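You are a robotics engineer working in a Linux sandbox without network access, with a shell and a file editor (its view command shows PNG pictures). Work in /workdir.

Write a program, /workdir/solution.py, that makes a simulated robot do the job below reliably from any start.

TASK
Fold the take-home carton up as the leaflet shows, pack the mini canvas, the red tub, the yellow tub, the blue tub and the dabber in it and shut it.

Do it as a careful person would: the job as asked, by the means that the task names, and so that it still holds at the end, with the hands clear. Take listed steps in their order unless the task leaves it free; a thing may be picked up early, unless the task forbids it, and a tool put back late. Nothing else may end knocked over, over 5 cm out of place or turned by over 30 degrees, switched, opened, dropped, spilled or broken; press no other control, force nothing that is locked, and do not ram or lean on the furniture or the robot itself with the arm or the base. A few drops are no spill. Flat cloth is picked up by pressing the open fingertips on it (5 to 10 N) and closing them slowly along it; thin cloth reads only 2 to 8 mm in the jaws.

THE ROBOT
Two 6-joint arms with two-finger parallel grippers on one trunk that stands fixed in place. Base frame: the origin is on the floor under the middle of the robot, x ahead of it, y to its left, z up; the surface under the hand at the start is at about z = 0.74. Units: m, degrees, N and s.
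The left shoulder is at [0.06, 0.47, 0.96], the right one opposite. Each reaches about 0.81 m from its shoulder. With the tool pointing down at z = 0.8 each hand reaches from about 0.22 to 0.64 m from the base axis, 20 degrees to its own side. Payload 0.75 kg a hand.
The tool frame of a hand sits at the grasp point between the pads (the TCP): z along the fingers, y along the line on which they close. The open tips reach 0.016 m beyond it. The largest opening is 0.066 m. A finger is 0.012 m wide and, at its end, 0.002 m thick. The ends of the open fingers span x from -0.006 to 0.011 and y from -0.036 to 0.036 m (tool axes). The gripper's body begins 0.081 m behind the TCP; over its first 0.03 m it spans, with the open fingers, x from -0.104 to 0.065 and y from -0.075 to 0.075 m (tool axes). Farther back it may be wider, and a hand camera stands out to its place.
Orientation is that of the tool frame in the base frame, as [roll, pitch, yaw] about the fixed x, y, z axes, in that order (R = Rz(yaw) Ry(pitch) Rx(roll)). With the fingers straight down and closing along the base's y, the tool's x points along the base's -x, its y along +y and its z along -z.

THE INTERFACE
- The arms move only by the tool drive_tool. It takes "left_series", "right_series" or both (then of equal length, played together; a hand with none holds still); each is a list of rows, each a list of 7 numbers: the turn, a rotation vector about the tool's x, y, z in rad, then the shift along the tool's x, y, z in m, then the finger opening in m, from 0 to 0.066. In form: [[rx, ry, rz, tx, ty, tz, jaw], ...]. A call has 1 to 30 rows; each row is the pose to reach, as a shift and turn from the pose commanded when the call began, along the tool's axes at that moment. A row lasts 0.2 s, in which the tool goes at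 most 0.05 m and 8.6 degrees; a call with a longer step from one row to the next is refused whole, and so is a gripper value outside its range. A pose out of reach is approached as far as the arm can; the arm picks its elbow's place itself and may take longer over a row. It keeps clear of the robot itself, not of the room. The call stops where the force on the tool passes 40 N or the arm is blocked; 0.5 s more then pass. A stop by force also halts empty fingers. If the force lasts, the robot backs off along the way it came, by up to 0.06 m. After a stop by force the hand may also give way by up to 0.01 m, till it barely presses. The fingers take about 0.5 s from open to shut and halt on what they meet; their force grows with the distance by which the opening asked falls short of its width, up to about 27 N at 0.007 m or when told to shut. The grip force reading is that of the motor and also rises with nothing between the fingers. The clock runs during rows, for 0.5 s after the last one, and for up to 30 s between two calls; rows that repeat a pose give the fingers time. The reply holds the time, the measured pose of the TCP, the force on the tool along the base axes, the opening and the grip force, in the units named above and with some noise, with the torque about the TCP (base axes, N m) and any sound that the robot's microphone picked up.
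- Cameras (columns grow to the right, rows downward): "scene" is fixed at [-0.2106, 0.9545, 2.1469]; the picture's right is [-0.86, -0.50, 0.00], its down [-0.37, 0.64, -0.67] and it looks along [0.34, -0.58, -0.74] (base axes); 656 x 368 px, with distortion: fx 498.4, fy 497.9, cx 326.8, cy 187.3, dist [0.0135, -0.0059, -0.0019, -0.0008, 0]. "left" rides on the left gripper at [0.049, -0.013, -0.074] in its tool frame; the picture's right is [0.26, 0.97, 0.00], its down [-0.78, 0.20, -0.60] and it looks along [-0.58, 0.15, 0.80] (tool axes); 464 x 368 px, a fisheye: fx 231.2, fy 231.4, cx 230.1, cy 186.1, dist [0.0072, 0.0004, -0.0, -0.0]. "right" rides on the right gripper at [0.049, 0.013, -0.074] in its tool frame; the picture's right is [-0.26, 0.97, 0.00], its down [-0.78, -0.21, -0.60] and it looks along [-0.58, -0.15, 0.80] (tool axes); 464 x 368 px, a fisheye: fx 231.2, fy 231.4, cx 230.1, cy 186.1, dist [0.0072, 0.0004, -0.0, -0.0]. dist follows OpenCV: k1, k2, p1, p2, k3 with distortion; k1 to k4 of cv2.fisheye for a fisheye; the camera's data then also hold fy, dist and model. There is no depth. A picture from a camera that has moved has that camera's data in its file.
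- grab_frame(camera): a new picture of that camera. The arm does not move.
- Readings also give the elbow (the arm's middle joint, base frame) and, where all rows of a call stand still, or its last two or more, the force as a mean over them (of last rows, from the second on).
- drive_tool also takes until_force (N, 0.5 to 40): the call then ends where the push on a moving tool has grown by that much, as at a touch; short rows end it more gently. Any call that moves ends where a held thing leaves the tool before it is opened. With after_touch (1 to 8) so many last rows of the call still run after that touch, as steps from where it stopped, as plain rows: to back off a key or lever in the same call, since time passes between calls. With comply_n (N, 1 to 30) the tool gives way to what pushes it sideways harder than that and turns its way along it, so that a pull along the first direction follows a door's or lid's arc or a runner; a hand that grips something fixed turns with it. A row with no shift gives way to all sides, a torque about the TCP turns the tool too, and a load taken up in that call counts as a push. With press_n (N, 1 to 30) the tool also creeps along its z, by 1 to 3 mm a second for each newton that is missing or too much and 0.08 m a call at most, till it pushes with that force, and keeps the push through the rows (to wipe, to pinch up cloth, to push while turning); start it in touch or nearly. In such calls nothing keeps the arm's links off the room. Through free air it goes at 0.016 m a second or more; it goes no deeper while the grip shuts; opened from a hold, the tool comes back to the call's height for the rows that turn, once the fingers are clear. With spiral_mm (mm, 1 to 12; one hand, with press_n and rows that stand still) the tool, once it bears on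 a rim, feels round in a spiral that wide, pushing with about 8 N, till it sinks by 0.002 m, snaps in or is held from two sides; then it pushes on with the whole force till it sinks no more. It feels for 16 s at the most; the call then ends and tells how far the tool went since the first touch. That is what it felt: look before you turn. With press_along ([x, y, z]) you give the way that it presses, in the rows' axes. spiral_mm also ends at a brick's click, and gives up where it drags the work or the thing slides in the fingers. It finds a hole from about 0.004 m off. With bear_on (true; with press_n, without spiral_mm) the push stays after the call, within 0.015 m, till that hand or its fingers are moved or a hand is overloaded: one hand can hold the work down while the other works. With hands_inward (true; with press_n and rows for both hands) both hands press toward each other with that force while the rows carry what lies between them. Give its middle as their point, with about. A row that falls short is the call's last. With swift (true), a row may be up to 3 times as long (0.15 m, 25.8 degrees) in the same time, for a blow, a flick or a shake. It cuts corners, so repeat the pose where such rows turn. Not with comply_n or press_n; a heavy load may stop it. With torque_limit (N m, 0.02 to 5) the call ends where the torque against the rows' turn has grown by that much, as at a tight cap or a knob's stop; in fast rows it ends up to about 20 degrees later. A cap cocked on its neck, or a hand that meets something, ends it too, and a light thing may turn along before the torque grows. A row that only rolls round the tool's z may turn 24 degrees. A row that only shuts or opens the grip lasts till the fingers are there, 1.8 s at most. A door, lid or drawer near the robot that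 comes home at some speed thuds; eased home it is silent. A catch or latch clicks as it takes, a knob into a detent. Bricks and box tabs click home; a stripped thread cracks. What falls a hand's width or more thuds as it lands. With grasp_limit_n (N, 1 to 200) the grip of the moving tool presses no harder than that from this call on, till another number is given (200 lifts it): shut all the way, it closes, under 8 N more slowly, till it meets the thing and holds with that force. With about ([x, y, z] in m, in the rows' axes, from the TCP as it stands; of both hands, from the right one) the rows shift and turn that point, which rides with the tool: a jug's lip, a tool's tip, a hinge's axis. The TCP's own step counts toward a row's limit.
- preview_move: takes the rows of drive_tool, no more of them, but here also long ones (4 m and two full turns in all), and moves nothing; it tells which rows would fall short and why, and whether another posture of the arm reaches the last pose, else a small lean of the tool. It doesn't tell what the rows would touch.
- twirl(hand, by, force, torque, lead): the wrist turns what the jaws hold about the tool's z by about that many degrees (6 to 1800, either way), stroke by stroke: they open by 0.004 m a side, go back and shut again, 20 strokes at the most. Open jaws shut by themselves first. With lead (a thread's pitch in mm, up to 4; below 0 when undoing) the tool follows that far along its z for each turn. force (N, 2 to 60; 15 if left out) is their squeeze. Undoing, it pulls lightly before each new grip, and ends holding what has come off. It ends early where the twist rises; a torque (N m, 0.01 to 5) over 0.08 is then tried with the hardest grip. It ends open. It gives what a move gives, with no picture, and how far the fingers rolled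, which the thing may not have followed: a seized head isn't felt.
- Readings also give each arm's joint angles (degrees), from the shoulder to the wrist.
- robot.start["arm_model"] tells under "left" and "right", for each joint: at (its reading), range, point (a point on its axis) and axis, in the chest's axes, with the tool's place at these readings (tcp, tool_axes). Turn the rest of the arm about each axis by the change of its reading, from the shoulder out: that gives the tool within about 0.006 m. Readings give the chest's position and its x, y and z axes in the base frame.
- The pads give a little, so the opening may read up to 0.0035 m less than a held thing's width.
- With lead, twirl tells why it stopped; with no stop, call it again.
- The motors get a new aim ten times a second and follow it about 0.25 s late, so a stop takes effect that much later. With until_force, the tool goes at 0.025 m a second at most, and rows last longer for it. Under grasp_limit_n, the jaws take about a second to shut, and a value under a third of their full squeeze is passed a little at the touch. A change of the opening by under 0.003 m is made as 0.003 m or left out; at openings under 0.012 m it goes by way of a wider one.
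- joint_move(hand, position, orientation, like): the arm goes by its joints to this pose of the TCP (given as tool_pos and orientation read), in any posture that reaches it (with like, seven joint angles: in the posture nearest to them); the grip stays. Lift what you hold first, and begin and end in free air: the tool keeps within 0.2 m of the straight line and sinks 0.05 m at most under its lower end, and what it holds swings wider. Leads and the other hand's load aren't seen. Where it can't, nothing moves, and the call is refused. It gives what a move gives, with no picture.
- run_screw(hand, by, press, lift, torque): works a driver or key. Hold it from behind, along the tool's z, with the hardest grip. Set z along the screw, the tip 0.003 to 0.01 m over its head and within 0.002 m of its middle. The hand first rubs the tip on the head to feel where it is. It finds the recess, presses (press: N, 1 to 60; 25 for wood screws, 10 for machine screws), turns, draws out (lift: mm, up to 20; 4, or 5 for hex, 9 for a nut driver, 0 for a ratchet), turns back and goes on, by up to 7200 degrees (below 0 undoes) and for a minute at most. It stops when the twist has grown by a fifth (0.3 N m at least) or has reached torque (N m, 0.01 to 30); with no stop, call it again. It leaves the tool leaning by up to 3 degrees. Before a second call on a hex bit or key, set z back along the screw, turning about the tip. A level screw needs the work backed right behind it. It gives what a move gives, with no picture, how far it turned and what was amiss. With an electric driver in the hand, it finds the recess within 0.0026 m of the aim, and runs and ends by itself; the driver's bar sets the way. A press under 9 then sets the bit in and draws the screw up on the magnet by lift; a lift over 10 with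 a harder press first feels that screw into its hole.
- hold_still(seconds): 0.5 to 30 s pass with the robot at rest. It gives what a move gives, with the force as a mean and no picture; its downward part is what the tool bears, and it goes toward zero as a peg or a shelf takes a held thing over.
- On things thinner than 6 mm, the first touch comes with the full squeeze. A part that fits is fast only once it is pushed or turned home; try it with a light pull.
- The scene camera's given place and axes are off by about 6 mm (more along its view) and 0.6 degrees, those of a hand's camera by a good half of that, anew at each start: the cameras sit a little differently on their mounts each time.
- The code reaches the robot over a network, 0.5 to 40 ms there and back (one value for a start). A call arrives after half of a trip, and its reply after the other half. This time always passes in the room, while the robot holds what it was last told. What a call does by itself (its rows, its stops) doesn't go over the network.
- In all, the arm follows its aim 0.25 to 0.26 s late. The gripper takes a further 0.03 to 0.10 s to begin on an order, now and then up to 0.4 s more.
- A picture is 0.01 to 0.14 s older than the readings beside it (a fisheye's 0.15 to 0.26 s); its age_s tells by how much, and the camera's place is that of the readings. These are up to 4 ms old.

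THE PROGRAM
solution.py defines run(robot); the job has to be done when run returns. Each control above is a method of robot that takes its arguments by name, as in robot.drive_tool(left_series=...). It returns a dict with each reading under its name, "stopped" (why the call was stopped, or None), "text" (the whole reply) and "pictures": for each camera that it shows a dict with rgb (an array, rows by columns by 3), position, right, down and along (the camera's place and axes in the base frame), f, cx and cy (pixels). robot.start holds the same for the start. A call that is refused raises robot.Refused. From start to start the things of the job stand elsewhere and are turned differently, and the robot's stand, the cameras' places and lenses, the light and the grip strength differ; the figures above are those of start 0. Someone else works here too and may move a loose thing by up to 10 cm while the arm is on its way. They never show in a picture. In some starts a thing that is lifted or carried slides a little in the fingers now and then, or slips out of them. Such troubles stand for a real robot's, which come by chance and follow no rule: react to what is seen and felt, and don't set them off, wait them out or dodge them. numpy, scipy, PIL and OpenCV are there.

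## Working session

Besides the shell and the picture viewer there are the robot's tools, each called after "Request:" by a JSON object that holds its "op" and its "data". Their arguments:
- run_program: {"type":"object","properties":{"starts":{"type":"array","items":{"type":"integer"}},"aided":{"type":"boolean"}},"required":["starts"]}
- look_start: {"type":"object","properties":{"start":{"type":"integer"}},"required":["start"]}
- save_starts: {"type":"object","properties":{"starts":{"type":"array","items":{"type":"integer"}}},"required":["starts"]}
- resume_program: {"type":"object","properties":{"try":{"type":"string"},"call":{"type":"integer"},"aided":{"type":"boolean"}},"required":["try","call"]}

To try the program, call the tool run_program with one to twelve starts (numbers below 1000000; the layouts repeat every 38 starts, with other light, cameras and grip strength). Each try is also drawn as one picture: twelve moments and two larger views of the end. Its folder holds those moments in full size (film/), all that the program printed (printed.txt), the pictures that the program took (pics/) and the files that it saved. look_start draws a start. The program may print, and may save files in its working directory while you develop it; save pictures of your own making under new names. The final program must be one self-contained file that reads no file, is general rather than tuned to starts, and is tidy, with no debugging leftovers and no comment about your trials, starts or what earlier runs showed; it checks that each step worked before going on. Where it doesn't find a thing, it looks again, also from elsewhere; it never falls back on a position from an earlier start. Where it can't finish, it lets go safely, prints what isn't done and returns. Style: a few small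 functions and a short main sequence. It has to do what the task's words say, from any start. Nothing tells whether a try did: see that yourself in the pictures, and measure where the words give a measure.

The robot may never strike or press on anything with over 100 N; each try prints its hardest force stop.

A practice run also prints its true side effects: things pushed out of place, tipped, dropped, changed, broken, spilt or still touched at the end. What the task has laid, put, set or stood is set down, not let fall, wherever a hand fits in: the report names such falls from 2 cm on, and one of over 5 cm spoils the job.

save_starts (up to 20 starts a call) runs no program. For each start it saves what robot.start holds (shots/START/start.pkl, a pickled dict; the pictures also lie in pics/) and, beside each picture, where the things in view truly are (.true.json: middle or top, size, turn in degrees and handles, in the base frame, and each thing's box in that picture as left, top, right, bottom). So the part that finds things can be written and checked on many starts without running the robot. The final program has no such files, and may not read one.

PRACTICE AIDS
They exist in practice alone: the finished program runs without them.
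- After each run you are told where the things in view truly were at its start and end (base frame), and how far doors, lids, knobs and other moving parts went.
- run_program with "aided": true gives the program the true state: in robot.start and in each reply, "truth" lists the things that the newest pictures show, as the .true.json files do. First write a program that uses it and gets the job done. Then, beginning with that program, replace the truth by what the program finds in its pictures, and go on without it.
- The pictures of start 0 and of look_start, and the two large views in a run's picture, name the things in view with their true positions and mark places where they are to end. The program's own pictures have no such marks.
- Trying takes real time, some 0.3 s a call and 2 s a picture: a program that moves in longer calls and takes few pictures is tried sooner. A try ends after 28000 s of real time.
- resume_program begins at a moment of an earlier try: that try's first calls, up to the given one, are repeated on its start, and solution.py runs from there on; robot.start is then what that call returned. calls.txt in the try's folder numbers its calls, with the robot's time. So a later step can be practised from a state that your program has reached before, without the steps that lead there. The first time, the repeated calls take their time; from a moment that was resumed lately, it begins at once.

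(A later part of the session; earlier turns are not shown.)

```bash
cd /workdir && cat src/08_plan.py src/10_pack.py
```

```text
# ---------------------------------------------------------------- Choosing how the hands stand

LEANS = (-30, -18, -8, 8, 18, 30)
FRAIL = ('fearR', 'fearL', 'bearR', 'bearL', 'wingR', 'wingL')


class Stance:
    """A hand astride a crease. Places are in mm: x outward from the crease, y along it, z up from the parent panel.
    The hand leans along the crease and tilts across it; side says which finger is the outer one."""

    def __init__(self, rig, hand, name, along, lean, tilt, side):
        self.rig, self.hand, self.name, self.along, self.lean, self.tilt, self.side = rig, hand, name, along, lean, tilt, side
        self.key, self.frame, self.score = (rig.doing, hand, name, lean, side), None, -np.inf

    def locate(self, panels):
        parent, point, axis, _ = PANELS[self.name]
        out = np.cross(Z, axis)
        self.frame = panels[NAMES.index(parent)] @ pose(np.column_stack([out, -axis, Z]), point + abs(axis) * self.along / 1000 + Z * CARD / 2)

    def look(self, **doubts):
        self.rig.check(self.hand, **doubts)
        self.locate(self.rig.belief.frames())

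    def enter(self, row):
        self.rig.enter({self.hand: row})

    def axes(self, tilt=0.):
        return rot(Y, -self.tilt - tilt) @ rot(X, self.lean) @ downward(self.side * X)

    def row(self, finger, x, z, gap, tilt=0., push=STILL, y=0., jaw=None):
        """Puts the inner (-1) or outer (1) fingertip, or their middle (0), at a place; tilt leans the wrist inward."""
        R = self.axes(tilt)
        corner = TIP + [-0.0049 * np.clip(R[2, 0] * 12, -1, 1), finger * self.side * gap / 2000, 0]
        return self.frame @ pose(R, np.array([x, y, z]) / 1000 - R @ corner), max(0, gap if jaw is None else jaw) / 1000, self.frame[:3, :3] @ push

    def bulge(self, finger, toward, depth):
        """How far the finger's last stretch stands out from its tip in a direction."""
        R = self.axes()
        foot = 3.7 - 4.9 * np.clip(R[2, 0] * 12, -1, 1)
        corners = [(x - foot, finger * self.side * y, -d) for d in (0, depth) for x in (-1.2 - .346 * d, 8.6 + .209 * d) for y in (.092 * d, 2.2 + .406 * d)]
        return (corners @ R.T @ toward).max()


def some(rows):
    return [rows[k] for k in sorted({round(k) for k in np.linspace(0, len(rows) - 1, 6)})]


def strained(hand, row):
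    """The pose that has to be commanded for a row's push."""
    q = solve(hand, row[0])
    return chain(hand, q + row[2] @ jacobian(hand, q)[3:, :6] / STIFFNESS)[0]


def ease(hand, rows):
    """A score for how far these rows keep the arm from its limits; it is good above 4 and doubtful below 0."""
    play = comfort(hand, [row[0] for row in rows])
    return min(15, play, 4 * play - 9)


def finger_room(rig, T, gap, card):
    """The least distance in mm from the fingers to the boards, the robot's stand and some points of the card."""
    tips, shanks = fingertips(T, gap), fingertips(shifted(T, -0.07 * T[:3, 2]), gap + 0.04)
    stand = self_room(np.vstack([tips, shanks]), np.array([0.006, 0.006, 0.03, 0.03]), ())
    return min(rig.off_boards(tips) - 6, stand, 1000 * norm(card[:, None] - apply(T, [-0.025 * Z, -0.045 * Z])).min(initial=1) - 15)


def choose(rig, hand, name, path, alongs, tilts=(0,), leans=LEANS, cost=0.12, beside=(), later=None, clear_of=()):
    """The stance in which a path leaves the arm the most play, beside the other hand's rows and with the fingers clear of some panels.
    Early places and tilts, small leans and untried stances are preferred."""
    panels, hurdles = rig.belief.frames(), rig.belief.guessing(later or {}).frames()
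    card = rig.belief.points()[np.isin(EDGE_PANEL, [NAMES.index(panel) for panel in clear_of])]
    commanded = [balls(other(hand), strained(other(hand), row)) for row in beside]
    beside, best, bar = [balls(other(hand), row[0]) for row in beside], None, -np.inf
    for along, tilt, lean, side in itertools.product(alongs, tilts, sorted(leans, key=abs), (1, -1)):
        stance = Stance(rig, hand, name, along, lean, tilt, side)
        price, stale = cost * abs(lean) + min(2, 20 * cost) * tilts.index(tilt) + abs(along - alongs[0]) / 20, 2 * min(2, rig.tried[stance.key])
        if 15 - price - stale < bar:
            continue
        stance.locate(panels)
        rows = path(stance)
        price += abs(solve(hand, rows[0][0]) - rig.arm[hand].q).max() / 100
        stance.score = ease(hand, rows) - price
        for row in some(rows):
            if stance.score - stale > bar:
                room = min(rig.room(hand, row[0], hurdles, beside), finger_room(rig, *row[:2], card), self_room(*balls(hand, strained(hand, row)), commanded) + 8)
                stance.score = min(stance.score, room / 2 - price)
        if stance.score - stale > bar:
            best, bar = stance, stance.score - stale
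    return best


def approach(rig, places):
    """Brings the open hands over the first rows of their stances, by so many mm, and checks the carton from there."""
    rig.tried.update(stance.key for stance in places)
    print(' stances', *[f'{s.name} {s.hand[0]} along {s.along:.0f} lean {s.lean} tilt {s.tilt} side {s.side} score {s.score:.1f};' for s in places]) #dev
    rig.travel({stance.hand: rig.above(row[0], height) for stance, (row, height) in places.items()})
    rig.check(*(stance.hand for stance in places))
    for stance in places:
        stance.locate(rig.belief.frames())


def bear(rig, hand, reading):
    """Presses down where a hand stands till the arm's force reading is about that."""
    arm = rig.arm[hand]
    for _ in range(4):
        force = max(2, norm(arm.push))
        more = np.clip(0.6 * (reading - norm(arm.force)), -3, min(7, 22 - force))
        if abs(more) < 1.5:
            break
        rig.drive({hand: [(None, arm.jaw, -(force + more) * Z)]})


def brace(row, force):
    """The holding hand's push against the working hand's row."""
    return -force * Z - 0.7 * row[2] * [1, 1, 0]


class Team:
    """One hand works at a crease while the shut fingertips of the other hold the carton down on the table.
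    hold gives a crease, places along it and a distance inside it for that hand."""

    def __init__(self, rig, hand, name, path, alongs, hold, hold_tilts=(0, 15, -15, 30, -30, 42, -42), later=None, **ranges):
        self.rig, self.hand, self.arm, self.force = rig, hand, rig.arm[hand], 0.
        self.inside = hold[2] if callable(hold[2]) else lambda stance: hold[2]

        def worker(beside): return choose(rig, hand, name, path, alongs, beside=beside, later=later, **ranges)

        def holder(rows, beside):
            push = brace(max(rows, key=lambda row: norm(row[2][:2])), 10)
            def spot(stance): return [(*stance.row(1, -self.inside(stance), 0, 0)[:2], push)]
            stance = choose(rig, other(hand), hold[0], spot, hold[1], hold_tilts, (-42, -30, -15, 0, 15, 30, 42), 0.03, beside, later, FRAIL)
            return stance, spot(stance)

        def worse(pair): return min(stance.score for stance in pair)

        alone, pairs = path(worker(())), []
        for beside in (some(alone), ()):
            if not pairs or worse(pairs[0]) < 4:
                first = worker(holder(alone, beside)[1])
                second, spot = holder(path(first), some(path(first)))
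                pairs.append((first if first.score > 5 else worker(spot), second))
        self.worker, self.holder = max(pairs, key=worse)
        self.score = min(self.worker.score, self.holder.score, 500 * (apply(self.held()[0], TIP)[0] - rig.near_edge - 0.006))

    def held(self, height=0., force=0.):
        return self.holder.row(1, -self.inside(self.holder), height, 0, push=-force * Z)

    def begin(self, row, height=40, reading=25):
        """Brings the working hand over its first row, presses the carton down and looks where that has left it."""
        rig, hand = self.rig, self.holder.hand
        approach(rig, {self.worker: (row, height), self.holder: (self.held(), 65)})
        rig.drive({hand: [self.held(35), self.held(8), self.held(0, 4)]}, jaws_first=True, grasp_limit_n=200)
        if (rig.tool(hand) - self.held()[0])[2, 3] > 0.009:
            raise Upset('the holding hand has landed on an edge')
        bear(rig, hand, reading)
        self.force = norm(rig.arm[hand].push)
        self.worker.look(shift=0.006)

    def miss(self):
        """How far the working hand is short of its aim, in mm: outward as the real part, upward as the imaginary one."""
        x, _, z = (apply(self.rig.wanted(self.hand), TIP) - apply(self.rig.tool(self.hand), TIP)) @ self.worker.frame[:3, :3]
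        return 1000 * complex(x, z)

    def work(self, rows, every=99, tag='', **options):
        """Drives the working hand under load, so many rows at a time, and braces the carton against it."""
        for k in range(0, len(rows), every):
            if k and norm(self.arm.force) < 22:
                self.arm.catch_up(0.7, 3)
            part = rows[k:k + every]
            braced = [(None, 0, brace(row, self.force)) for row in part]
            self.rig.drive({self.hand: part, self.holder.hand: braced}, **options)
            if tag: self.rig.state(tag, self.hand, self.holder.hand) #dev
        self.arm.trim = np.zeros(6)
# ---------------------------------------------------------------- Packing

# Each thing's place in the carton (x, y, turn), and its width between the jaws, which close along its y.
PLACES = {'mini canvas': (-30, -38, 0, 50), 'red tub': (-10, 13, 90, 36), 'yellow tub': (-42, 53, 90, 36),
          'blue tub': (22, 53, 90, 36), 'dabber': (48, -25, 90, 17)}
STATIONS = [(0.32, 0.40, 0.98), (0.28, 0.2, 1.02), (0.42, 0.32, 0.97), (0.36, 0.12, 1.04)]
CONVINCING = 0.28
Load = collections.namedtuple('Load', 'name lean taken_at')


def views_from(rig, station):
    x, y, z = station
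    rig.travel({hand: pose(downward(Y), [x, 0, z] + y * OUTWARD[hand]) for hand in HANDS})
    return rig.views(HANDS)


def in_carton(rig, T):
    return abs(apply(inv(rig.belief.carton()), T[:3, 3])[:2]).max() < 0.078


def sighted(rig, name, view, near, reach, size):
    """How well a thing shows near a place, and its pose on whatever it lies on."""
    view.eye = rig.belief.eye(view)
    score, T = find([view], SHAPES[name], near, reach, [0] if 'tub' in name else range(0, 360, 6), size)
    on_board = rig.off_boards(np.array([[*T[:2, 3], 0]])) < 5
    T[2, 3] = TABLE_Z + (CARD if in_carton(rig, T) else 0.006 * on_board)
    print(f' sighted {name} {score:.2f}', T[:3, 3].round(4), round(yaw_of(T)), rig.really(name, view)) #dev
    return score, T


def search(rig, name):
    """Looks for all missing things, from one station after another and more and more widely, till this one is found."""
    yield GOOD
    for station in STATIONS * 2:
        views = views_from(rig, station)
        rig.adopt(views, [rig.belief])
        areas = [(view, [0.48, 0, 0.746] + side * OUTWARD[view.hand]) for view in views for side in (0.41, 0.1)[:1 + (station[1] < 0.35)]]
        for thing in [thing for thing in PLACES if thing not in rig.things]:
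            score, T = max((sighted(rig, thing, view, near, 0.26, 0.0025) for view, near in areas), key=lambda found: found[0])
            if score > CONVINCING:
                rig.things[thing] = T
        if name in rig.things:
            return
    raise GaveUp(f'the {name} is nowhere to be seen')


def follow(rig, name, hand, reach, size):
    """Looks for a thing where it was last seen, and forgets that place if it has gone."""
    score, T = sighted(rig, name, rig.views([hand])[0], rig.things.pop(name)[:3, 3], reach, size)
    if score > CONVINCING:
        rig.things[name] = T
    return name in rig.things


def grasp_at(rig, hand, T, lean, turns=(0, 180), clear_of=()):
    """The best of the tool's poses round a thing that lies at T, after its score."""
    R, panels, options = rot(Y, lean) @ downward(Y), rig.belief.frames(), []
    for turn in turns:
        G = T @ pose(rot(Z, turn), STILL) @ pose(R, 0.0115 * Z - R @ [0.003, 0, 0.007])
        apart = min((1000 * norm((fingertips(G, OPEN) - thing[:3, 3])[:, :2]).min() - 28 for thing in clear_of), default=99)
        score = min(ease(hand, [(G,), (raised(G, 65),)]), rig.room(hand, G, panels) / 2, apart / 2)
        options.append((score - abs(solve(hand, G)[5] - rig.arm[hand].q[5]) / 60, G))
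    return max(options, key=lambda option: option[0])


def taking(rig, hand, name, lean):
    others = [T for thing, T in rig.things.items() if thing != name]
    return grasp_at(rig, hand, rig.things[name], lean, range(0, 360, 20 if 'tub' in name else 180), others)


def putting(rig, hand, name, lean):
    x, y, turn, _ = PLACES[name]
    return grasp_at(rig, hand, rig.belief.carton() @ pose(rot(Z, turn), [x / 1000, y / 1000, CARD]), lean)


def check_grip(arm):
    if not 0.011 < arm.gap < PLACES[arm.load.name][3] / 1000 + 0.005:
        arm.load = None
        raise Upset('nothing is in the jaws')


def pick(rig, name):
    """Homes in on a thing by the hand's camera and lifts it, leaning as the hand will have to in the carton."""
    options = [(putting(rig, hand, name, lean)[0] - abs(lean) / 10, hand, lean) for hand in HANDS for lean in (0, -15, 15, -27, 27)]
    score, hand, lean = max((min(score, taking(rig, hand, name, lean)[0] + 4), hand, lean) for score, hand, lean in options)
    yield score
    arm, jaw = rig.arm[hand], min(OPEN, PLACES[name][3] / 1000 + 0.024)
    print(f' pick {name} {hand} lean {lean} take {taking(rig, hand, name, lean)[0]:.1f} put {putting(rig, hand, name, lean)[0]:.1f}') #dev
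    for height, reach, size, leeway in ((120, 0.13, 0.002, 0.04), (45, 0.04, 0.001, 0.02)):
        was = rig.things[name]
        rig.travel({hand: rig.above(taking(rig, hand, name, lean)[1], height)})
        if not follow(rig, name, hand, reach, size) or norm((rig.things[name] - was)[:3, 3]) > leeway:
            return
    G = raised(taking(rig, hand, name, lean)[1], -1.5 * min(3, rig.tried['missed']))
    rig.enter({hand: (raised(G, 24), jaw, STILL)})
    rig.drive({hand: [(G, jaw, STILL)]}, 0.012)
    rig.tried['missed'] += 1
    del rig.things[name]
    arm.load = Load(name, lean, G)
    rig.drive({hand: [(G, 0, STILL)] * 2}, grasp_limit_n=14)
    rig.state('grip', hand) #dev
    check_grip(arm)
    rig.drive({hand: [(raised(G, mm), 0, STILL) for mm in (8, 50)]})
    check_grip(arm)


def set_down(rig, hand, G):
    """Lowers what a hand holds till it stands, lets go of it and lifts the hand."""
    arm = rig.arm[hand]
    rig.enter({hand: (raised(G, 26), 0, STILL)})
    rig.drive({hand: [(raised(G, 4), 0, STILL), (raised(G, -1), 0, -1.5 * Z)]}, 0.012)
    rig.state('down', hand) #dev
    check_grip(arm)
    jaw, arm.load = arm.gap + 0.012, None
    rig.drive({hand: [(raised(G, -1), jaw, -1.5 * Z)] * 2})
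    rig.drive({hand: [(raised(G, 10), jaw, STILL), (raised(G, 55), jaw, STILL), (raised(G, 75), OPEN, STILL)]})


def place(rig, hand):
    arm = rig.arm[hand]
    name, lean, _ = arm.load
    yield GOOD
    rig.travel({hand: rig.above(putting(rig, hand, name, lean)[1], 65)})
    check_grip(arm)
    rig.check(other(hand), hand)
    G = putting(rig, hand, name, lean)[1]
    set_down(rig, hand, G)
    rig.things[name] = on_table(*apply(G, TIP)[:2], 0)
    follow(rig, name, hand, 0.04, 0.0015)


def pack(rig, name):
    """The next action toward having a thing in the carton."""
    for hand, arm in rig.arm.items():
        if arm.load:
            return place(rig, hand)
    return pick(rig, name) if name in rig.things else search(rig, name)
```

```bash
cd /workdir && cat src/07_rig.py src/11_job.py
```

```text
# ---------------------------------------------------------------- Moving the soft arms
# A row is a true pose of the tool, a finger opening and the force with which the hand is to push there.

STIFFNESS = np.radians([58, 175, 150, 60, 37, 10])
FRICTION = np.array([0.2, 0.85, 0.5, 0.6, 0.35, 0.75])
SAG = np.array([0, -0.25, 0.1, 0, 0, 0])
STAND = np.array([0.177, 0.836])  # x and z of the front top edge of the robot's own stand
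PARK = {hand: pose(downward(Y), [0.33, 0, 0.93] + 0.33 * OUTWARD[hand]) for hand in HANDS}


class Arm:
    """One arm's readings and commands."""

    def __init__(self, hand, reply):
        self.hand, self.jaw, self.load = hand, OPEN, None
        self.take(reply)
        self.restart()

    def take(self, reply):
        turn, place, joints, force, self.gap, self.grip = (
            reply[f'{self.hand}_{key}'] for key in ('orientation', 'tool_pos', 'joint angles', 'wrist_force', 'finger_gap', 'grasp_force'))
        self.read = pose(Rotation.from_euler('xyz', turn, degrees=True).as_matrix(), place)
        self.q, self.force = np.delete(joints, 2) * SENSE[self.hand], np.array(force)

    def restart(self):
        self.command, self.goal, self.aimed, self.push = self.read, self.read, self.q, STILL
        self.slack, self.trim = np.zeros(6), np.zeros(6)

    def opening(self):
        return self.jaw if self.load else OPEN

    def catch_up(self, share=1., most=2):
        """Adds to the next commands what the arm has fallen short by."""
        J = jacobian(self.hand, self.q)[:, :6] * np.repeat([0.1, 1], 3)[:, None]
        miss = np.r_[0.1 * turn_between(self.read, self.goal), (self.goal - self.read)[:3, 3]]
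        short = np.degrees(np.linalg.solve(J.T @ J + 1e-4 * np.eye(6), J.T @ miss))
        self.trim, self.aimed = self.trim + np.clip(share * short, -most, most), self.aimed - short

    def order(self, T, push):
        """The pose to command so that the arm comes to T, in spite of its friction, while it pushes with this force."""
        q = np.clip(self.aimed + (solve(self.hand, T) - self.aimed + 180) % 360 - 180, *JOINT_RANGE)
        self.slack = np.clip(self.slack + (q - self.aimed) / 0.3, -1, 1)
        self.aimed, self.goal, self.push = q, T, push
        give = self.slack * FRICTION + SAG + self.trim + push @ jacobian(self.hand, q)[3:, :6] / STIFFNESS
        return chain(self.hand, np.clip(q + give, *JOINT_RANGE))[0]


def way_points(starts, goals):
    """Even steps from one set of poses to another, turning as the joints would."""
    ends = {hand: (starts[hand], T, solve(hand, starts[hand]), solve(hand, T)) for hand, T in goals.items()}
    size = max(max(abs(q1 - q0).max() / 18, norm((B - A)[:3, 3]) / 0.07, norm(turn_between(A, B)) / 0.3) for A, B, q0, q1 in ends.values())
    return [{hand: pose(chain(hand, q0 + (q1 - q0) * t)[0][:3, :3], (A + (B - A) * t)[:3, 3]) for hand, (A, B, q0, q1) in ends.items()}
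            for t in np.linspace(0, 1, int(size + 1.95))[1:]]


def self_room(centres, radii, beside):
    """The least distance in mm from some spheres to the robot's stand and to the spheres of the other arm."""
    gaps = [(norm(centres[:, None] - others) - sizes).min(1) - 0.015 for others, sizes in beside]
    return 1000 * (np.min([norm(np.clip(centres[:, [0, 2]] - STAND, 0, None)), *gaps], 0) - radii).min()


class Rig:
    """The robot, and what is known of the things in front of it."""

    def __init__(self, robot):
        self.robot, self.belief = robot, Belief()
        self.arm = {hand: Arm(hand, robot.start) for hand in HANDS}
        self.camera = {hand: Camera(robot.start['pictures'][hand], arm.read, arm.gap) for hand, arm in self.arm.items()}
        self.near_edge, self.far_edge, self.boards, self.things = 0., 0.615, [], {}
        self.clicks, self.locked, self.outcomes = 0, {}, []
        self.doing, self.tried, self.bars = None, collections.Counter(), {}

    def tool(self, hand): return self.belief.true_tool(hand, self.arm[hand].read, self.arm[hand].q)
    def wanted(self, hand): return self.belief.true_tool(hand, self.arm[hand].goal, self.arm[hand].aimed)
    def as_read(self, hand, T): return self.belief.true_tool(hand, T, solve(hand, T), -1)
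    def angle(self, *names): return sum(self.belief.angles()[name] for name in names)
    def wait(self, seconds): self.take(self.robot.hold_still(seconds=seconds))

    def take(self, reply):
        """Notes a reply. The tabs' clicks tell that the tray is locked; an arm's errors drift as it moves and as its load changes."""
        self.clicks += sum(line.count('click') for line in reply['text'].split('\n') if 'heard' in line)
        if self.clicks >= len(SLOTS):
            self.locked = TRAY
        for hand, arm in self.arm.items():
            q, force = arm.q, arm.force
            arm.take(reply)
            moved = abs(arm.q - q)
            unrest = min(moved.max() / 3, 1) + norm(arm.force - force) / 15 * (moved.max() > 0.15)
            drift = np.radians(0.006 * moved + unrest * np.array([0.05, 0.05, 0.07, 0.2, 0.2, 0.2]))
            self.belief.loosen(Belief.ARM[hand], [*drift, *[min(moved.max(), 30) * 2e-5] * 3])

    def views(self, hands):
        time.sleep(0.25)
        return [View(self.robot.grab_frame(camera=hand)['pictures'][hand]['rgb'], self.camera[hand], self.arm[hand]) for hand in hands]

    def adopt(self, views, beliefs):
        """Takes over the one of these beliefs that fits the views best, if it fits at all."""
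        best = max((belief.seeing(views) for belief in beliefs), key=lambda belief: belief.score)
        self.told(views, beliefs, best) #dev
        if best.share > 0.5:
            self.belief = best
        for view in views:
            view.eye = self.belief.eye(view)
        return self.belief is best

    def check(self, *hands, guesses=({},), shift=0.002):
        """Looks at the carton, which may have been pushed by about shift, and will only go on if it is recognised."""
        views = self.views(hands)
        for doubt in (shift, 0.01 + shift):
            self.adopt(views, [self.belief.jostled(doubt).guessing(guess) for guess in guesses])
            if self.belief.views is views and self.belief.share > 0.65:
                break
        if self.belief.views is not views:
            raise Upset('the carton does not look as expected')

    def room(self, hand, T, panels=(), beside=()):
        """The least distance in mm from an arm to the table, the leaflet, these panels, the robot's stand and the other arm."""
        centres, radii = balls(hand, T)
        x, y, z = centres.T
        gaps = [z - TABLE_Z, np.maximum(self.far_edge + 0.36 * (z - TABLE_Z) - x, abs(y) - 0.22)]
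        for frame, bounds in zip(panels, HULLS):
            p = apply(inv(frame), centres)
            gaps.append(np.hypot(np.clip(beyond(bounds, p), 0, None), p[:, 2]))
        return min(1000 * (np.min(gaps, 0) - radii).min(), self_room(centres, radii, beside))

    def off_boards(self, points):
        """The least distance in mm from these points to the boards and what lies on them."""
        gaps = [np.maximum(beyond(BOARD_HULL, apply(inv(board), points)), points[:, 2] - TABLE_Z - 0.026).min() for board in self.boards]
        return 1000 * min(gaps, default=1)

    def send(self, rows, **options):
        """Plays rows of commanded pose and opening, split so that no step and no call is too long."""
        even, limit = {hand: [] for hand in rows}, 3 if options.get('swift') else 1
        for step in zip(*(zip([(self.arm[hand].command,)] + series, series) for hand, series in rows.items())):
            count = int(max(max(norm((b[0] - a[0])[:3, 3]) / 0.049, norm(turn_between(a[0], b[0])) / 0.148) for a, b in step) / limit) + 1
            for hand, (a, b) in zip(rows, step):
                even[hand] += [(between(a[0], b[0], (i + 1) / count), b[1]) for i in range(count)]
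        while even[hand]:
            done = self.play({hand: series[:30] for hand, series in even.items()}, options)
            rest = {hand: series[done:] for hand, series in even.items()}
            if done < min(30, len(even[hand])):
                return self.send(rest, **options)
            even = rest

    def play(self, rows, options):
        """Makes one call and returns how many rows it took. Card that slips from the fingers ends a call, but is no upset."""
        call = {}
        for hand, series in rows.items():
            arm = self.arm[hand]
            local = [(inv(arm.command) @ T, float(np.clip(jaw, 0, OPEN))) for T, jaw in series]
            call[hand + '_series'] = [[*Rotation.from_matrix(T[:3, :3]).as_rotvec().tolist(), *T[:3, 3].tolist(), jaw] for T, jaw in local]
        try:
            reply = self.robot.drive_tool(**call, **options)
        except self.robot.Refused as refusal:
            raise Upset(refusal) from None
        self.take(reply)
        slipped = re.search(r'row (\d+).*left the tool', reply['stopped'] or '')
        for hand, series in rows.items():
            arm = self.arm[hand]
            arm.command, arm.jaw = arm.read if slipped else series[-1][0], series[-1][1]
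        if slipped and not any(arm.load for arm in self.arm.values()):
            return int(slipped[1]) - 1
        if reply['stopped'] or 'out of reach' in reply['text']:
            for hand in rows:
                self.arm[hand].restart()
            raise Upset(reply['stopped'] or 'a pose was out of reach')
        return len(series)

    def drive(self, plans, step=0.03, turn=7., jaws_first=False, **options):
        """Takes each hand through its rows, all together and in even steps. In a row without a pose the hand stays."""
        rows, knots = {hand: [] for hand in plans}, []
        jaws_first = jaws_first and any(abs(plan[0][1] - self.arm[hand].jaw) > 0.008 for hand, plan in plans.items())
        for hand, plan in plans.items():
            arm = self.arm[hand]
            rows[hand] += [(arm.command, plan[0][1])] * bool(jaws_first)
            line = [(arm.goal, plan[0][1] if jaws_first else arm.jaw, arm.push)]
            line += [(arm.goal if T is None else self.as_read(hand, T), jaw, push) for T, jaw, push in plan]
            knots.append(zip(line, line[1:]))
        for ends in zip(*knots):
            count = int(max(max(norm((b[0] - a[0])[:3, 3]) / step, np.degrees(norm(turn_between(a[0], b[0]))) / turn) for a, b in ends)) + 1
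            for (hand, (a, b)), t in itertools.product(zip(plans, ends), np.arange(1, count + 1) / count):
                rows[hand].append((self.arm[hand].order(between(a[0], b[0], t), a[2] + (b[2] - a[2]) * t), a[1] + (b[1] - a[1]) * t))
        self.send(rows, **options)

    def enter(self, rows, within=0.002):
        """Brings hands exactly to these rows, which lie in free air."""
        grip = {} if any(self.arm[hand].load for hand in rows) else dict(grasp_limit_n=200)
        self.drive({hand: [row] for hand, row in rows.items()}, jaws_first=True, **grip)
        off = [hand for hand, row in rows.items() if norm(apply(row[0], TIP) - apply(self.tool(hand), TIP)) > within
               or norm(turn_between(self.tool(hand), row[0])) > 15 * within]
        for hand in off:
            self.arm[hand].catch_up()
        if off:
            self.drive({hand: [rows[hand]] for hand in off})

    def above(self, T, height):
        """A pose raised by at least height in mm, and so far that open fingers clear the card even if the arm sags."""
        card = self.belief.points()
        lacking = [card[norm(card[:, :2] - tip[:2]) < 0.04, 2].max(initial=0) + 0.03 - tip[2] for tip in fingertips(T, OPEN)]
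        return raised(T, max(height, 1000 * max(lacking)))

    def travel(self, goals):
        """Up, across and down through free air, as high and as wide of the other hand as it takes. A hand without a goal parks."""
        goals, starts = {**PARK, **goals}, {hand: self.wanted(hand) for hand in HANDS}
        card, panels = self.belief.points(), self.belief.frames()

        def aloft(hand, T, higher, wider):
            line = np.linspace(apply(starts[hand], TIP), apply(goals[hand], TIP), 12)
            ceiling = card[norm(card[:, None, :2] - line[:, :2]).min(1) < 0.07, 2].max(initial=0.795) + 0.035 + higher
            return shifted(T, Z * max(0, ceiling - apply(T, TIP)[2]) + wider * OUTWARD[hand])

        routes = []
        for detour in ((0, 0), (0, 0.04), (0.04, 0), (0.04, 0.04), (0.04, 0.09), (0.09, 0.09)):
            up, over = ({hand: aloft(hand, T, *detour) for hand, T in poses.items()} for poses in (starts, goals))
            across = way_points(up, over)
            play = min((self.room(hand, at[hand], panels, [balls(other(hand), at[other(hand)])]) for at in across[:-1] for hand in HANDS), default=99)
            routes.append((play, way_points(starts, up) + across + way_points(over, goals) if len(across) > 1 else way_points(starts, goals)))
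            if play > 8:
                break
        route = max(routes, key=lambda option: option[0])[1] or [goals]
        for arm in self.arm.values():
            arm.trim = np.zeros(6)
        self.drive({hand: [(at[hand], arm.opening(), STILL) for at in route] for hand, arm in self.arm.items()}, 0.1, 22, swift=True)

    def withdraw(self, hands=HANDS):
        """Lifts hands straight off the work and opens them."""
        plans = {}
        for hand in hands:
            arm, T = self.arm[hand], self.wanted(hand)
            clear = self.above(T, 0)
            top = raised(clear, max(0, 1000 * (TABLE_Z + 0.1 - apply(clear, TIP)[2])))
            if (top - T)[2, 3] > 0.004 or arm.jaw < arm.opening():
                arm.trim = np.zeros(6)
                plans[hand] = [(between(T, clear, 0.15), arm.jaw, STILL), (clear, arm.jaw, STILL), (top, arm.opening(), STILL)]
        if plans:
            self.drive(plans, 0.045)

    def retreat(self):
        """Lets go of the card and lifts one hand after the other after an upset, and brings the commands back in step with the arms."""
        for aside in (0, 0.04, 0.04, 0.04):
            try:
                for hand in sorted(HANDS, key=lambda hand: -apply(self.tool(hand), TIP)[2]):
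                    arm, T = self.arm[hand], self.tool(hand)
                    jaw = arm.jaw if arm.load or arm.gap < 0.0015 else max(arm.jaw, arm.gap + 0.016)
                    top = shifted(raised(T, max(15, 1000 * (0.87 - T[2, 3]))), aside * (X * (T[0, 3] < 0.34) + 0.4 * OUTWARD[hand]))
                    arm.trim = np.zeros(6)
                    self.drive({hand: [(at, jaw, STILL) for at in (T, T, raised(T, 15), top)]})
                for hand, arm in self.arm.items():
                    q = np.clip(solve(hand, arm.read), *JOINT_RANGE)
                    T = chain(hand, q)[0]
                    turn, like = Rotation.from_matrix(T[:3, :3]).as_euler('xyz', degrees=True), np.insert(q * SENSE[hand], 2, 0)
                    self.take(self.robot.joint_move(hand=hand, position=T[:3, 3].tolist(), orientation=turn.tolist(), like=like.tolist()))
                    arm.restart()
                    arm.command = T
                return
            except (Upset, self.robot.Refused):
                continue


# ---------------------------------------------------------------- The job

GOOD, MOVE_COST, HOPELESS = 4, 2.5, -14

# For each flap the hand that folds it. Then, for lifting it and for laying it over: places along the crease for that hand,
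# places for the other hand, and how far inside the crease that one holds.
FLAPS = dict(side=('right', ([-15], [-15, 0, 15], 134), ([-45, -60, -25], [40, 20, 60], 114)),
             wing=('left', ([220], [205, 190], 132), ([280, 295, 260], [195, 215, 175], 108)),
             flap=('left', ([0], [0, -20, 20], 145), ([0], [0], 145)),
             front=('right', ([0], [0, -20, 20], 140), ([-30, -45, -10], [55, 35, 75], 120)))


def stand(rig, name):
    """The next action toward standing a flap up."""
    hand, *places = FLAPS[name.rstrip('LR')]
    action, (alongs, *hold) = (lay, places[1]) if rig.angle(name) > 38 else (lift, places[0])
    return action(rig, name, hand, alongs, (name, *hold))


def turn_in(rig, name):
    return fold_ear(rig, name, 'right' if name.startswith('fear') else 'left')


def make_front(rig, name):
    wall, lip = rig.angle(name), rig.angle('top', 'inner')
    if wall + lip < 36:
        return stand(rig, name)
    return crease_lip(rig) if lip < 42 - 6 * rig.tried['crease_lip'] else roll_front(rig)


def make_back(rig, name):
    return lift_lid(rig) if rig.angle(name, 'lid') < 5 and rig.tried['lift_lid'] < 2 + rig.tried['raise_back'] else raise_back(rig)


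def stood(rig, name): return rig.angle(name) + 10 * (max(rig.angle(ear + name[-1]) for ear in ('fear', 'bear')) > 30)
def rolled(rig, name): return bool(rig.locked) or rig.tried['squeezed'] > 2 and rig.angle(name, 'top', 'inner') > 250
def lifted(rig, name): return rig.angle(name, 'lid')
def packed(rig, name): return name in rig.things and in_carton(rig, rig.things[name])
def closed(rig, name): return min(rig.angle('back', name) - 90, rig.angle('back') + 4, rig.angle('flap') + 50)


# A step takes actions till its progress reaches aim, or after some repeats least. It is taken up again if its progress
# falls below keep before its stage is over. home is where the carton best lies for it.
Step = collections.namedtuple('Step', 'what name action progress aim least keep home')
STAGES = [[*(Step('the sides', name, stand, stood, 76, 70, 68, (0.39, -0.11, 5)) for name in ('sideR', 'sideL')),
           *(Step('the ears', name, turn_in, Rig.angle, 60, 55, 45, (0.385, -0.07, 6)) for name in ('fearR', 'fearL')),
           *(Step('the ears', name, turn_in, Rig.angle, 84, 76, 0, (0.385, -0.07, 6)) for name in ('bearR', 'bearL')),
           Step('the front wall', 'front', make_front, rolled, 1, 1, 0, (0.4, -0.08, 0))],
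          [*(Step('the wings', name, stand, Rig.angle, 88, 85, 80, (0.39, -0.135, -1)) for name in ('wingR', 'wingL')),
           Step('the flap', 'flap', stand, Rig.angle, 55, 50, 40, (0.39, -0.135, -1)),
           *(Step('the back wall', name, turn_in, Rig.angle, 80, 74, 70, (0.385, -0.085, 0)) for name in ('bearR', 'bearL'))],
          [Step('the back wall', 'back', make_back, lifted, 34, 28, 0, (0.385, -0.085, 0))],
          [Step('the ' + name, name, pack, packed, 1, 1, 1, (0.385, -0.085, 0)) for name in PLACES],
          [Step('the lid', 'lid', shut, closed, 85, 83, 0, (0.385, -0.085, 0))]]


def survey(rig):
    """Finds the blank, the table's edge and the boards."""
    views = views_from(rig, STATIONS[1]) + views_from(rig, STATIONS[0])
    for hand, camera in rig.camera.items():
        camera.tint = table_tint([view for view in views if view.hand == hand])
    T = find(views[:2], carton_shape({}), np.array([0.43, -0.1, TABLE_Z]), 0.2, range(-48, 49, 4), 0.005)[1]
    rig.belief = rig.belief.placed(T)
    if not rig.adopt(views, [rig.belief]):
        recover(rig)
    rig.near_edge, rig.far_edge = table_edge(views), max(rig.far_edge, rig.belief.points()[:, 0].max() + 0.01)
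    for view in views[2:]:
        score, T = find([view], [('board', BOARD)], [0.48, 0, TABLE_Z] + 0.41 * OUTWARD[view.hand], 0.22, range(0, 180, 6), 0.004)
        print(f' board {score:.2f}', T[:2, 3].round(3), round(yaw_of(T)), 'edge', round(rig.near_edge, 3)) #dev
        rig.boards += [T] * int(score > 0.25)


def suspected(rig, T):
    """The states in which the last action may have left a carton that lies at about T."""
    loose = rig.belief.placed(T, 0.008).guessing(rig.belief.angles(), 2.5)
    return [loose.guessing(outcome).guessing(rig.locked, 1.5) for outcome in (*filter(None, rig.outcomes), {})]


def recover(rig):
    """Gets both hands clear, and finds the carton again from one station after another."""
    rig.retreat()
    for station in STATIONS[1:] + STATIONS[:1]:
        try:
            views, was = views_from(rig, station), rig.belief.carton()
        except Upset:
            rig.retreat()
            continue
        T = find(views, carton_shape(rig.belief.angles()), was[:3, 3], 0.15, yaw_of(was) + np.arange(-48, 49, 4), 0.005)[1]
        if rig.adopt(views, suspected(rig, was) + suspected(rig, T)):
            return
    raise GaveUp("the carton can't be made out")


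def review(rig):
    """Lifts the hands off the carton and looks at what has become of it."""
    for hand in sorted(HANDS, key=lambda hand: norm(rig.arm[hand].push)):
        rig.withdraw([hand])
    views = rig.views(HANDS)
    if not rig.adopt(views, suspected(rig, rig.belief.carton())):
        raise Upset('the carton does not look as expected')
    before = rig.belief.angles() #dev
    rig.belief = rig.belief.mended(views, rig.locked)
    for n in HINGES: abs(before[n] - rig.angle(n)) > 6 and print('MENDED', n, round(before[n]), round(rig.angle(n)), rig.truth.get(n, {}).get('now')) #dev


def perform(rig, plan):
    rig.doing = plan.__name__
    try:
        next(plan, None)
        if rig.outcomes:
            review(rig)
    except Upset as why:
        print('UPSET', rig.robot.n, why) #dev
        recover(rig)
    rig.report() #dev
    rig.tried[rig.doing] += 1
    rig.outcomes = []


def rating(rig, plan):
    rig.doing = plan.__name__
    return next(plan)


def move_carton(rig, target):
    return (carry if max(rig.angle('sideL'), rig.angle('sideR')) > 55 else slide)(rig, target)


def better_place(rig, step, score):
    """A place near the step's home where its next action would go clearly better than here, if there is one.
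    Where room is short, the card may nudge a board."""
    real, here = rig.belief, rig.belief.carton()
    card, home = apply(inv(here), real.points()[::5]), np.array([max(step.home[0], rig.near_edge + 0.09), *step.home[1:]])
    def at(cell): return on_table(*home + np.multiply(cell, [0.02, 0.02, 10]))
    def fits(T): return T[0, 3] > rig.near_edge + 0.05 and apply(T, card)[:, 0].max() < rig.far_edge
    def crowding(T): return max(0, 6 - min(rig.off_boards(apply(between(here, T, t), card)) for t in (0.6, 1))) / 5

    prices = {cell: crowding(at(cell)) for cell in itertools.product(range(-2, 4), range(-5, 6), range(-3, 4)) if fits(at(cell))}
    cells, values, best = [cell for cell in prices if prices[cell] < 4.5], {}, (0, 0, 0)
    while cells and len(values) < (10 if max(score, values.get(best, score)) > -1 else 30) and values.get(best, -np.inf) < GOOD:
        cell = min(cells, key=lambda cell: norm(np.subtract(cell, best)) + 0.3 * norm(cell) + 0.4 * prices[cell])
        cells.remove(cell)
        rig.belief = real.placed(at(cell))
        value, rig.belief = rating(rig, step.action(rig, step.name)) - prices[cell], real
        values[cell] = min(value, rating(rig, move_carton(rig, at(cell))) + GOOD) if value > score + MOVE_COST else value
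        best = max(values, key=values.get)
    print(f' here {score:.1f};', *(f'{cell} {value:.1f}'.replace(', ', ',') for cell, value in values.items())) #dev
    return at(best) if values.get(best, -np.inf) > score + MOVE_COST else None


def attempt(rig, step):
    """Takes a step's next action, after moving the carton if the arms can't do it well where it lies."""
    for may_move in (True, True, False):
        mark(rig, step) #dev
        plan = step.action(rig, step.name)
        score = rating(rig, plan)
        target = better_place(rig, step, score) if may_move and score < GOOD - MOVE_COST else None
        if target is None:
            break
        move = move_carton(rig, target)
        rating(rig, move)
        print('MOVE', move.__name__, target[:2, 3].round(3), round(yaw_of(target))) #dev
        perform(rig, move)
    if score < HOPELESS:
        raise GaveUp(f'the hands have no way to get at {step.what}')
    print('ACT', step.name, plan.__name__, round(score, 1)) #dev
    perform(rig, plan)


def work_through(rig, stage):
    """Works at the first step of a stage that is not done, or has come undone, till none is left."""
    tried = collections.defaultdict(collections.Counter)
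    while True:
        step = next((step for step in stage if step.progress(rig, step.name) < rig.bars.get(step, step.aim)), None)
        rig.bars.update({done: done.keep for done in stage[:stage.index(step) if step else None]})
        if step is None:
            return
        rig.tried = tried[step]
        if rig.tried['attempts'] >= 20:
            raise GaveUp(f'{step.what} failed time after time')
        rig.tried['attempts'] += 1
        attempt(rig, step)
        rig.bars[step] = np.interp(rig.tried[rig.doing], [1, 3], [step.aim, step.least])


def stand_back(rig):
    """Puts back whatever is still held, and parks the hands."""
    try:
        for hand, arm in rig.arm.items():
            if arm.load:
                rig.travel({hand: raised(arm.load.taken_at, 50)})
                set_down(rig, hand, arm.load.taken_at)
        rig.withdraw()
        rig.travel({})
    except Upset:
        rig.retreat()


def run(robot):
    rig = Rig(robot)
    try:
        survey(rig)
        for stage in STAGES:
            work_through(rig, stage)
            rig.locked = TRAY
    except (GaveUp, Upset) as why:
        to_do = (step.what for stage in STAGES for step in stage if rig.bars.get(step) != step.keep)
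        print(f'Stopped: {why}. Not done:', ', '.join(dict.fromkeys(to_do)))
    stand_back(rig)
```

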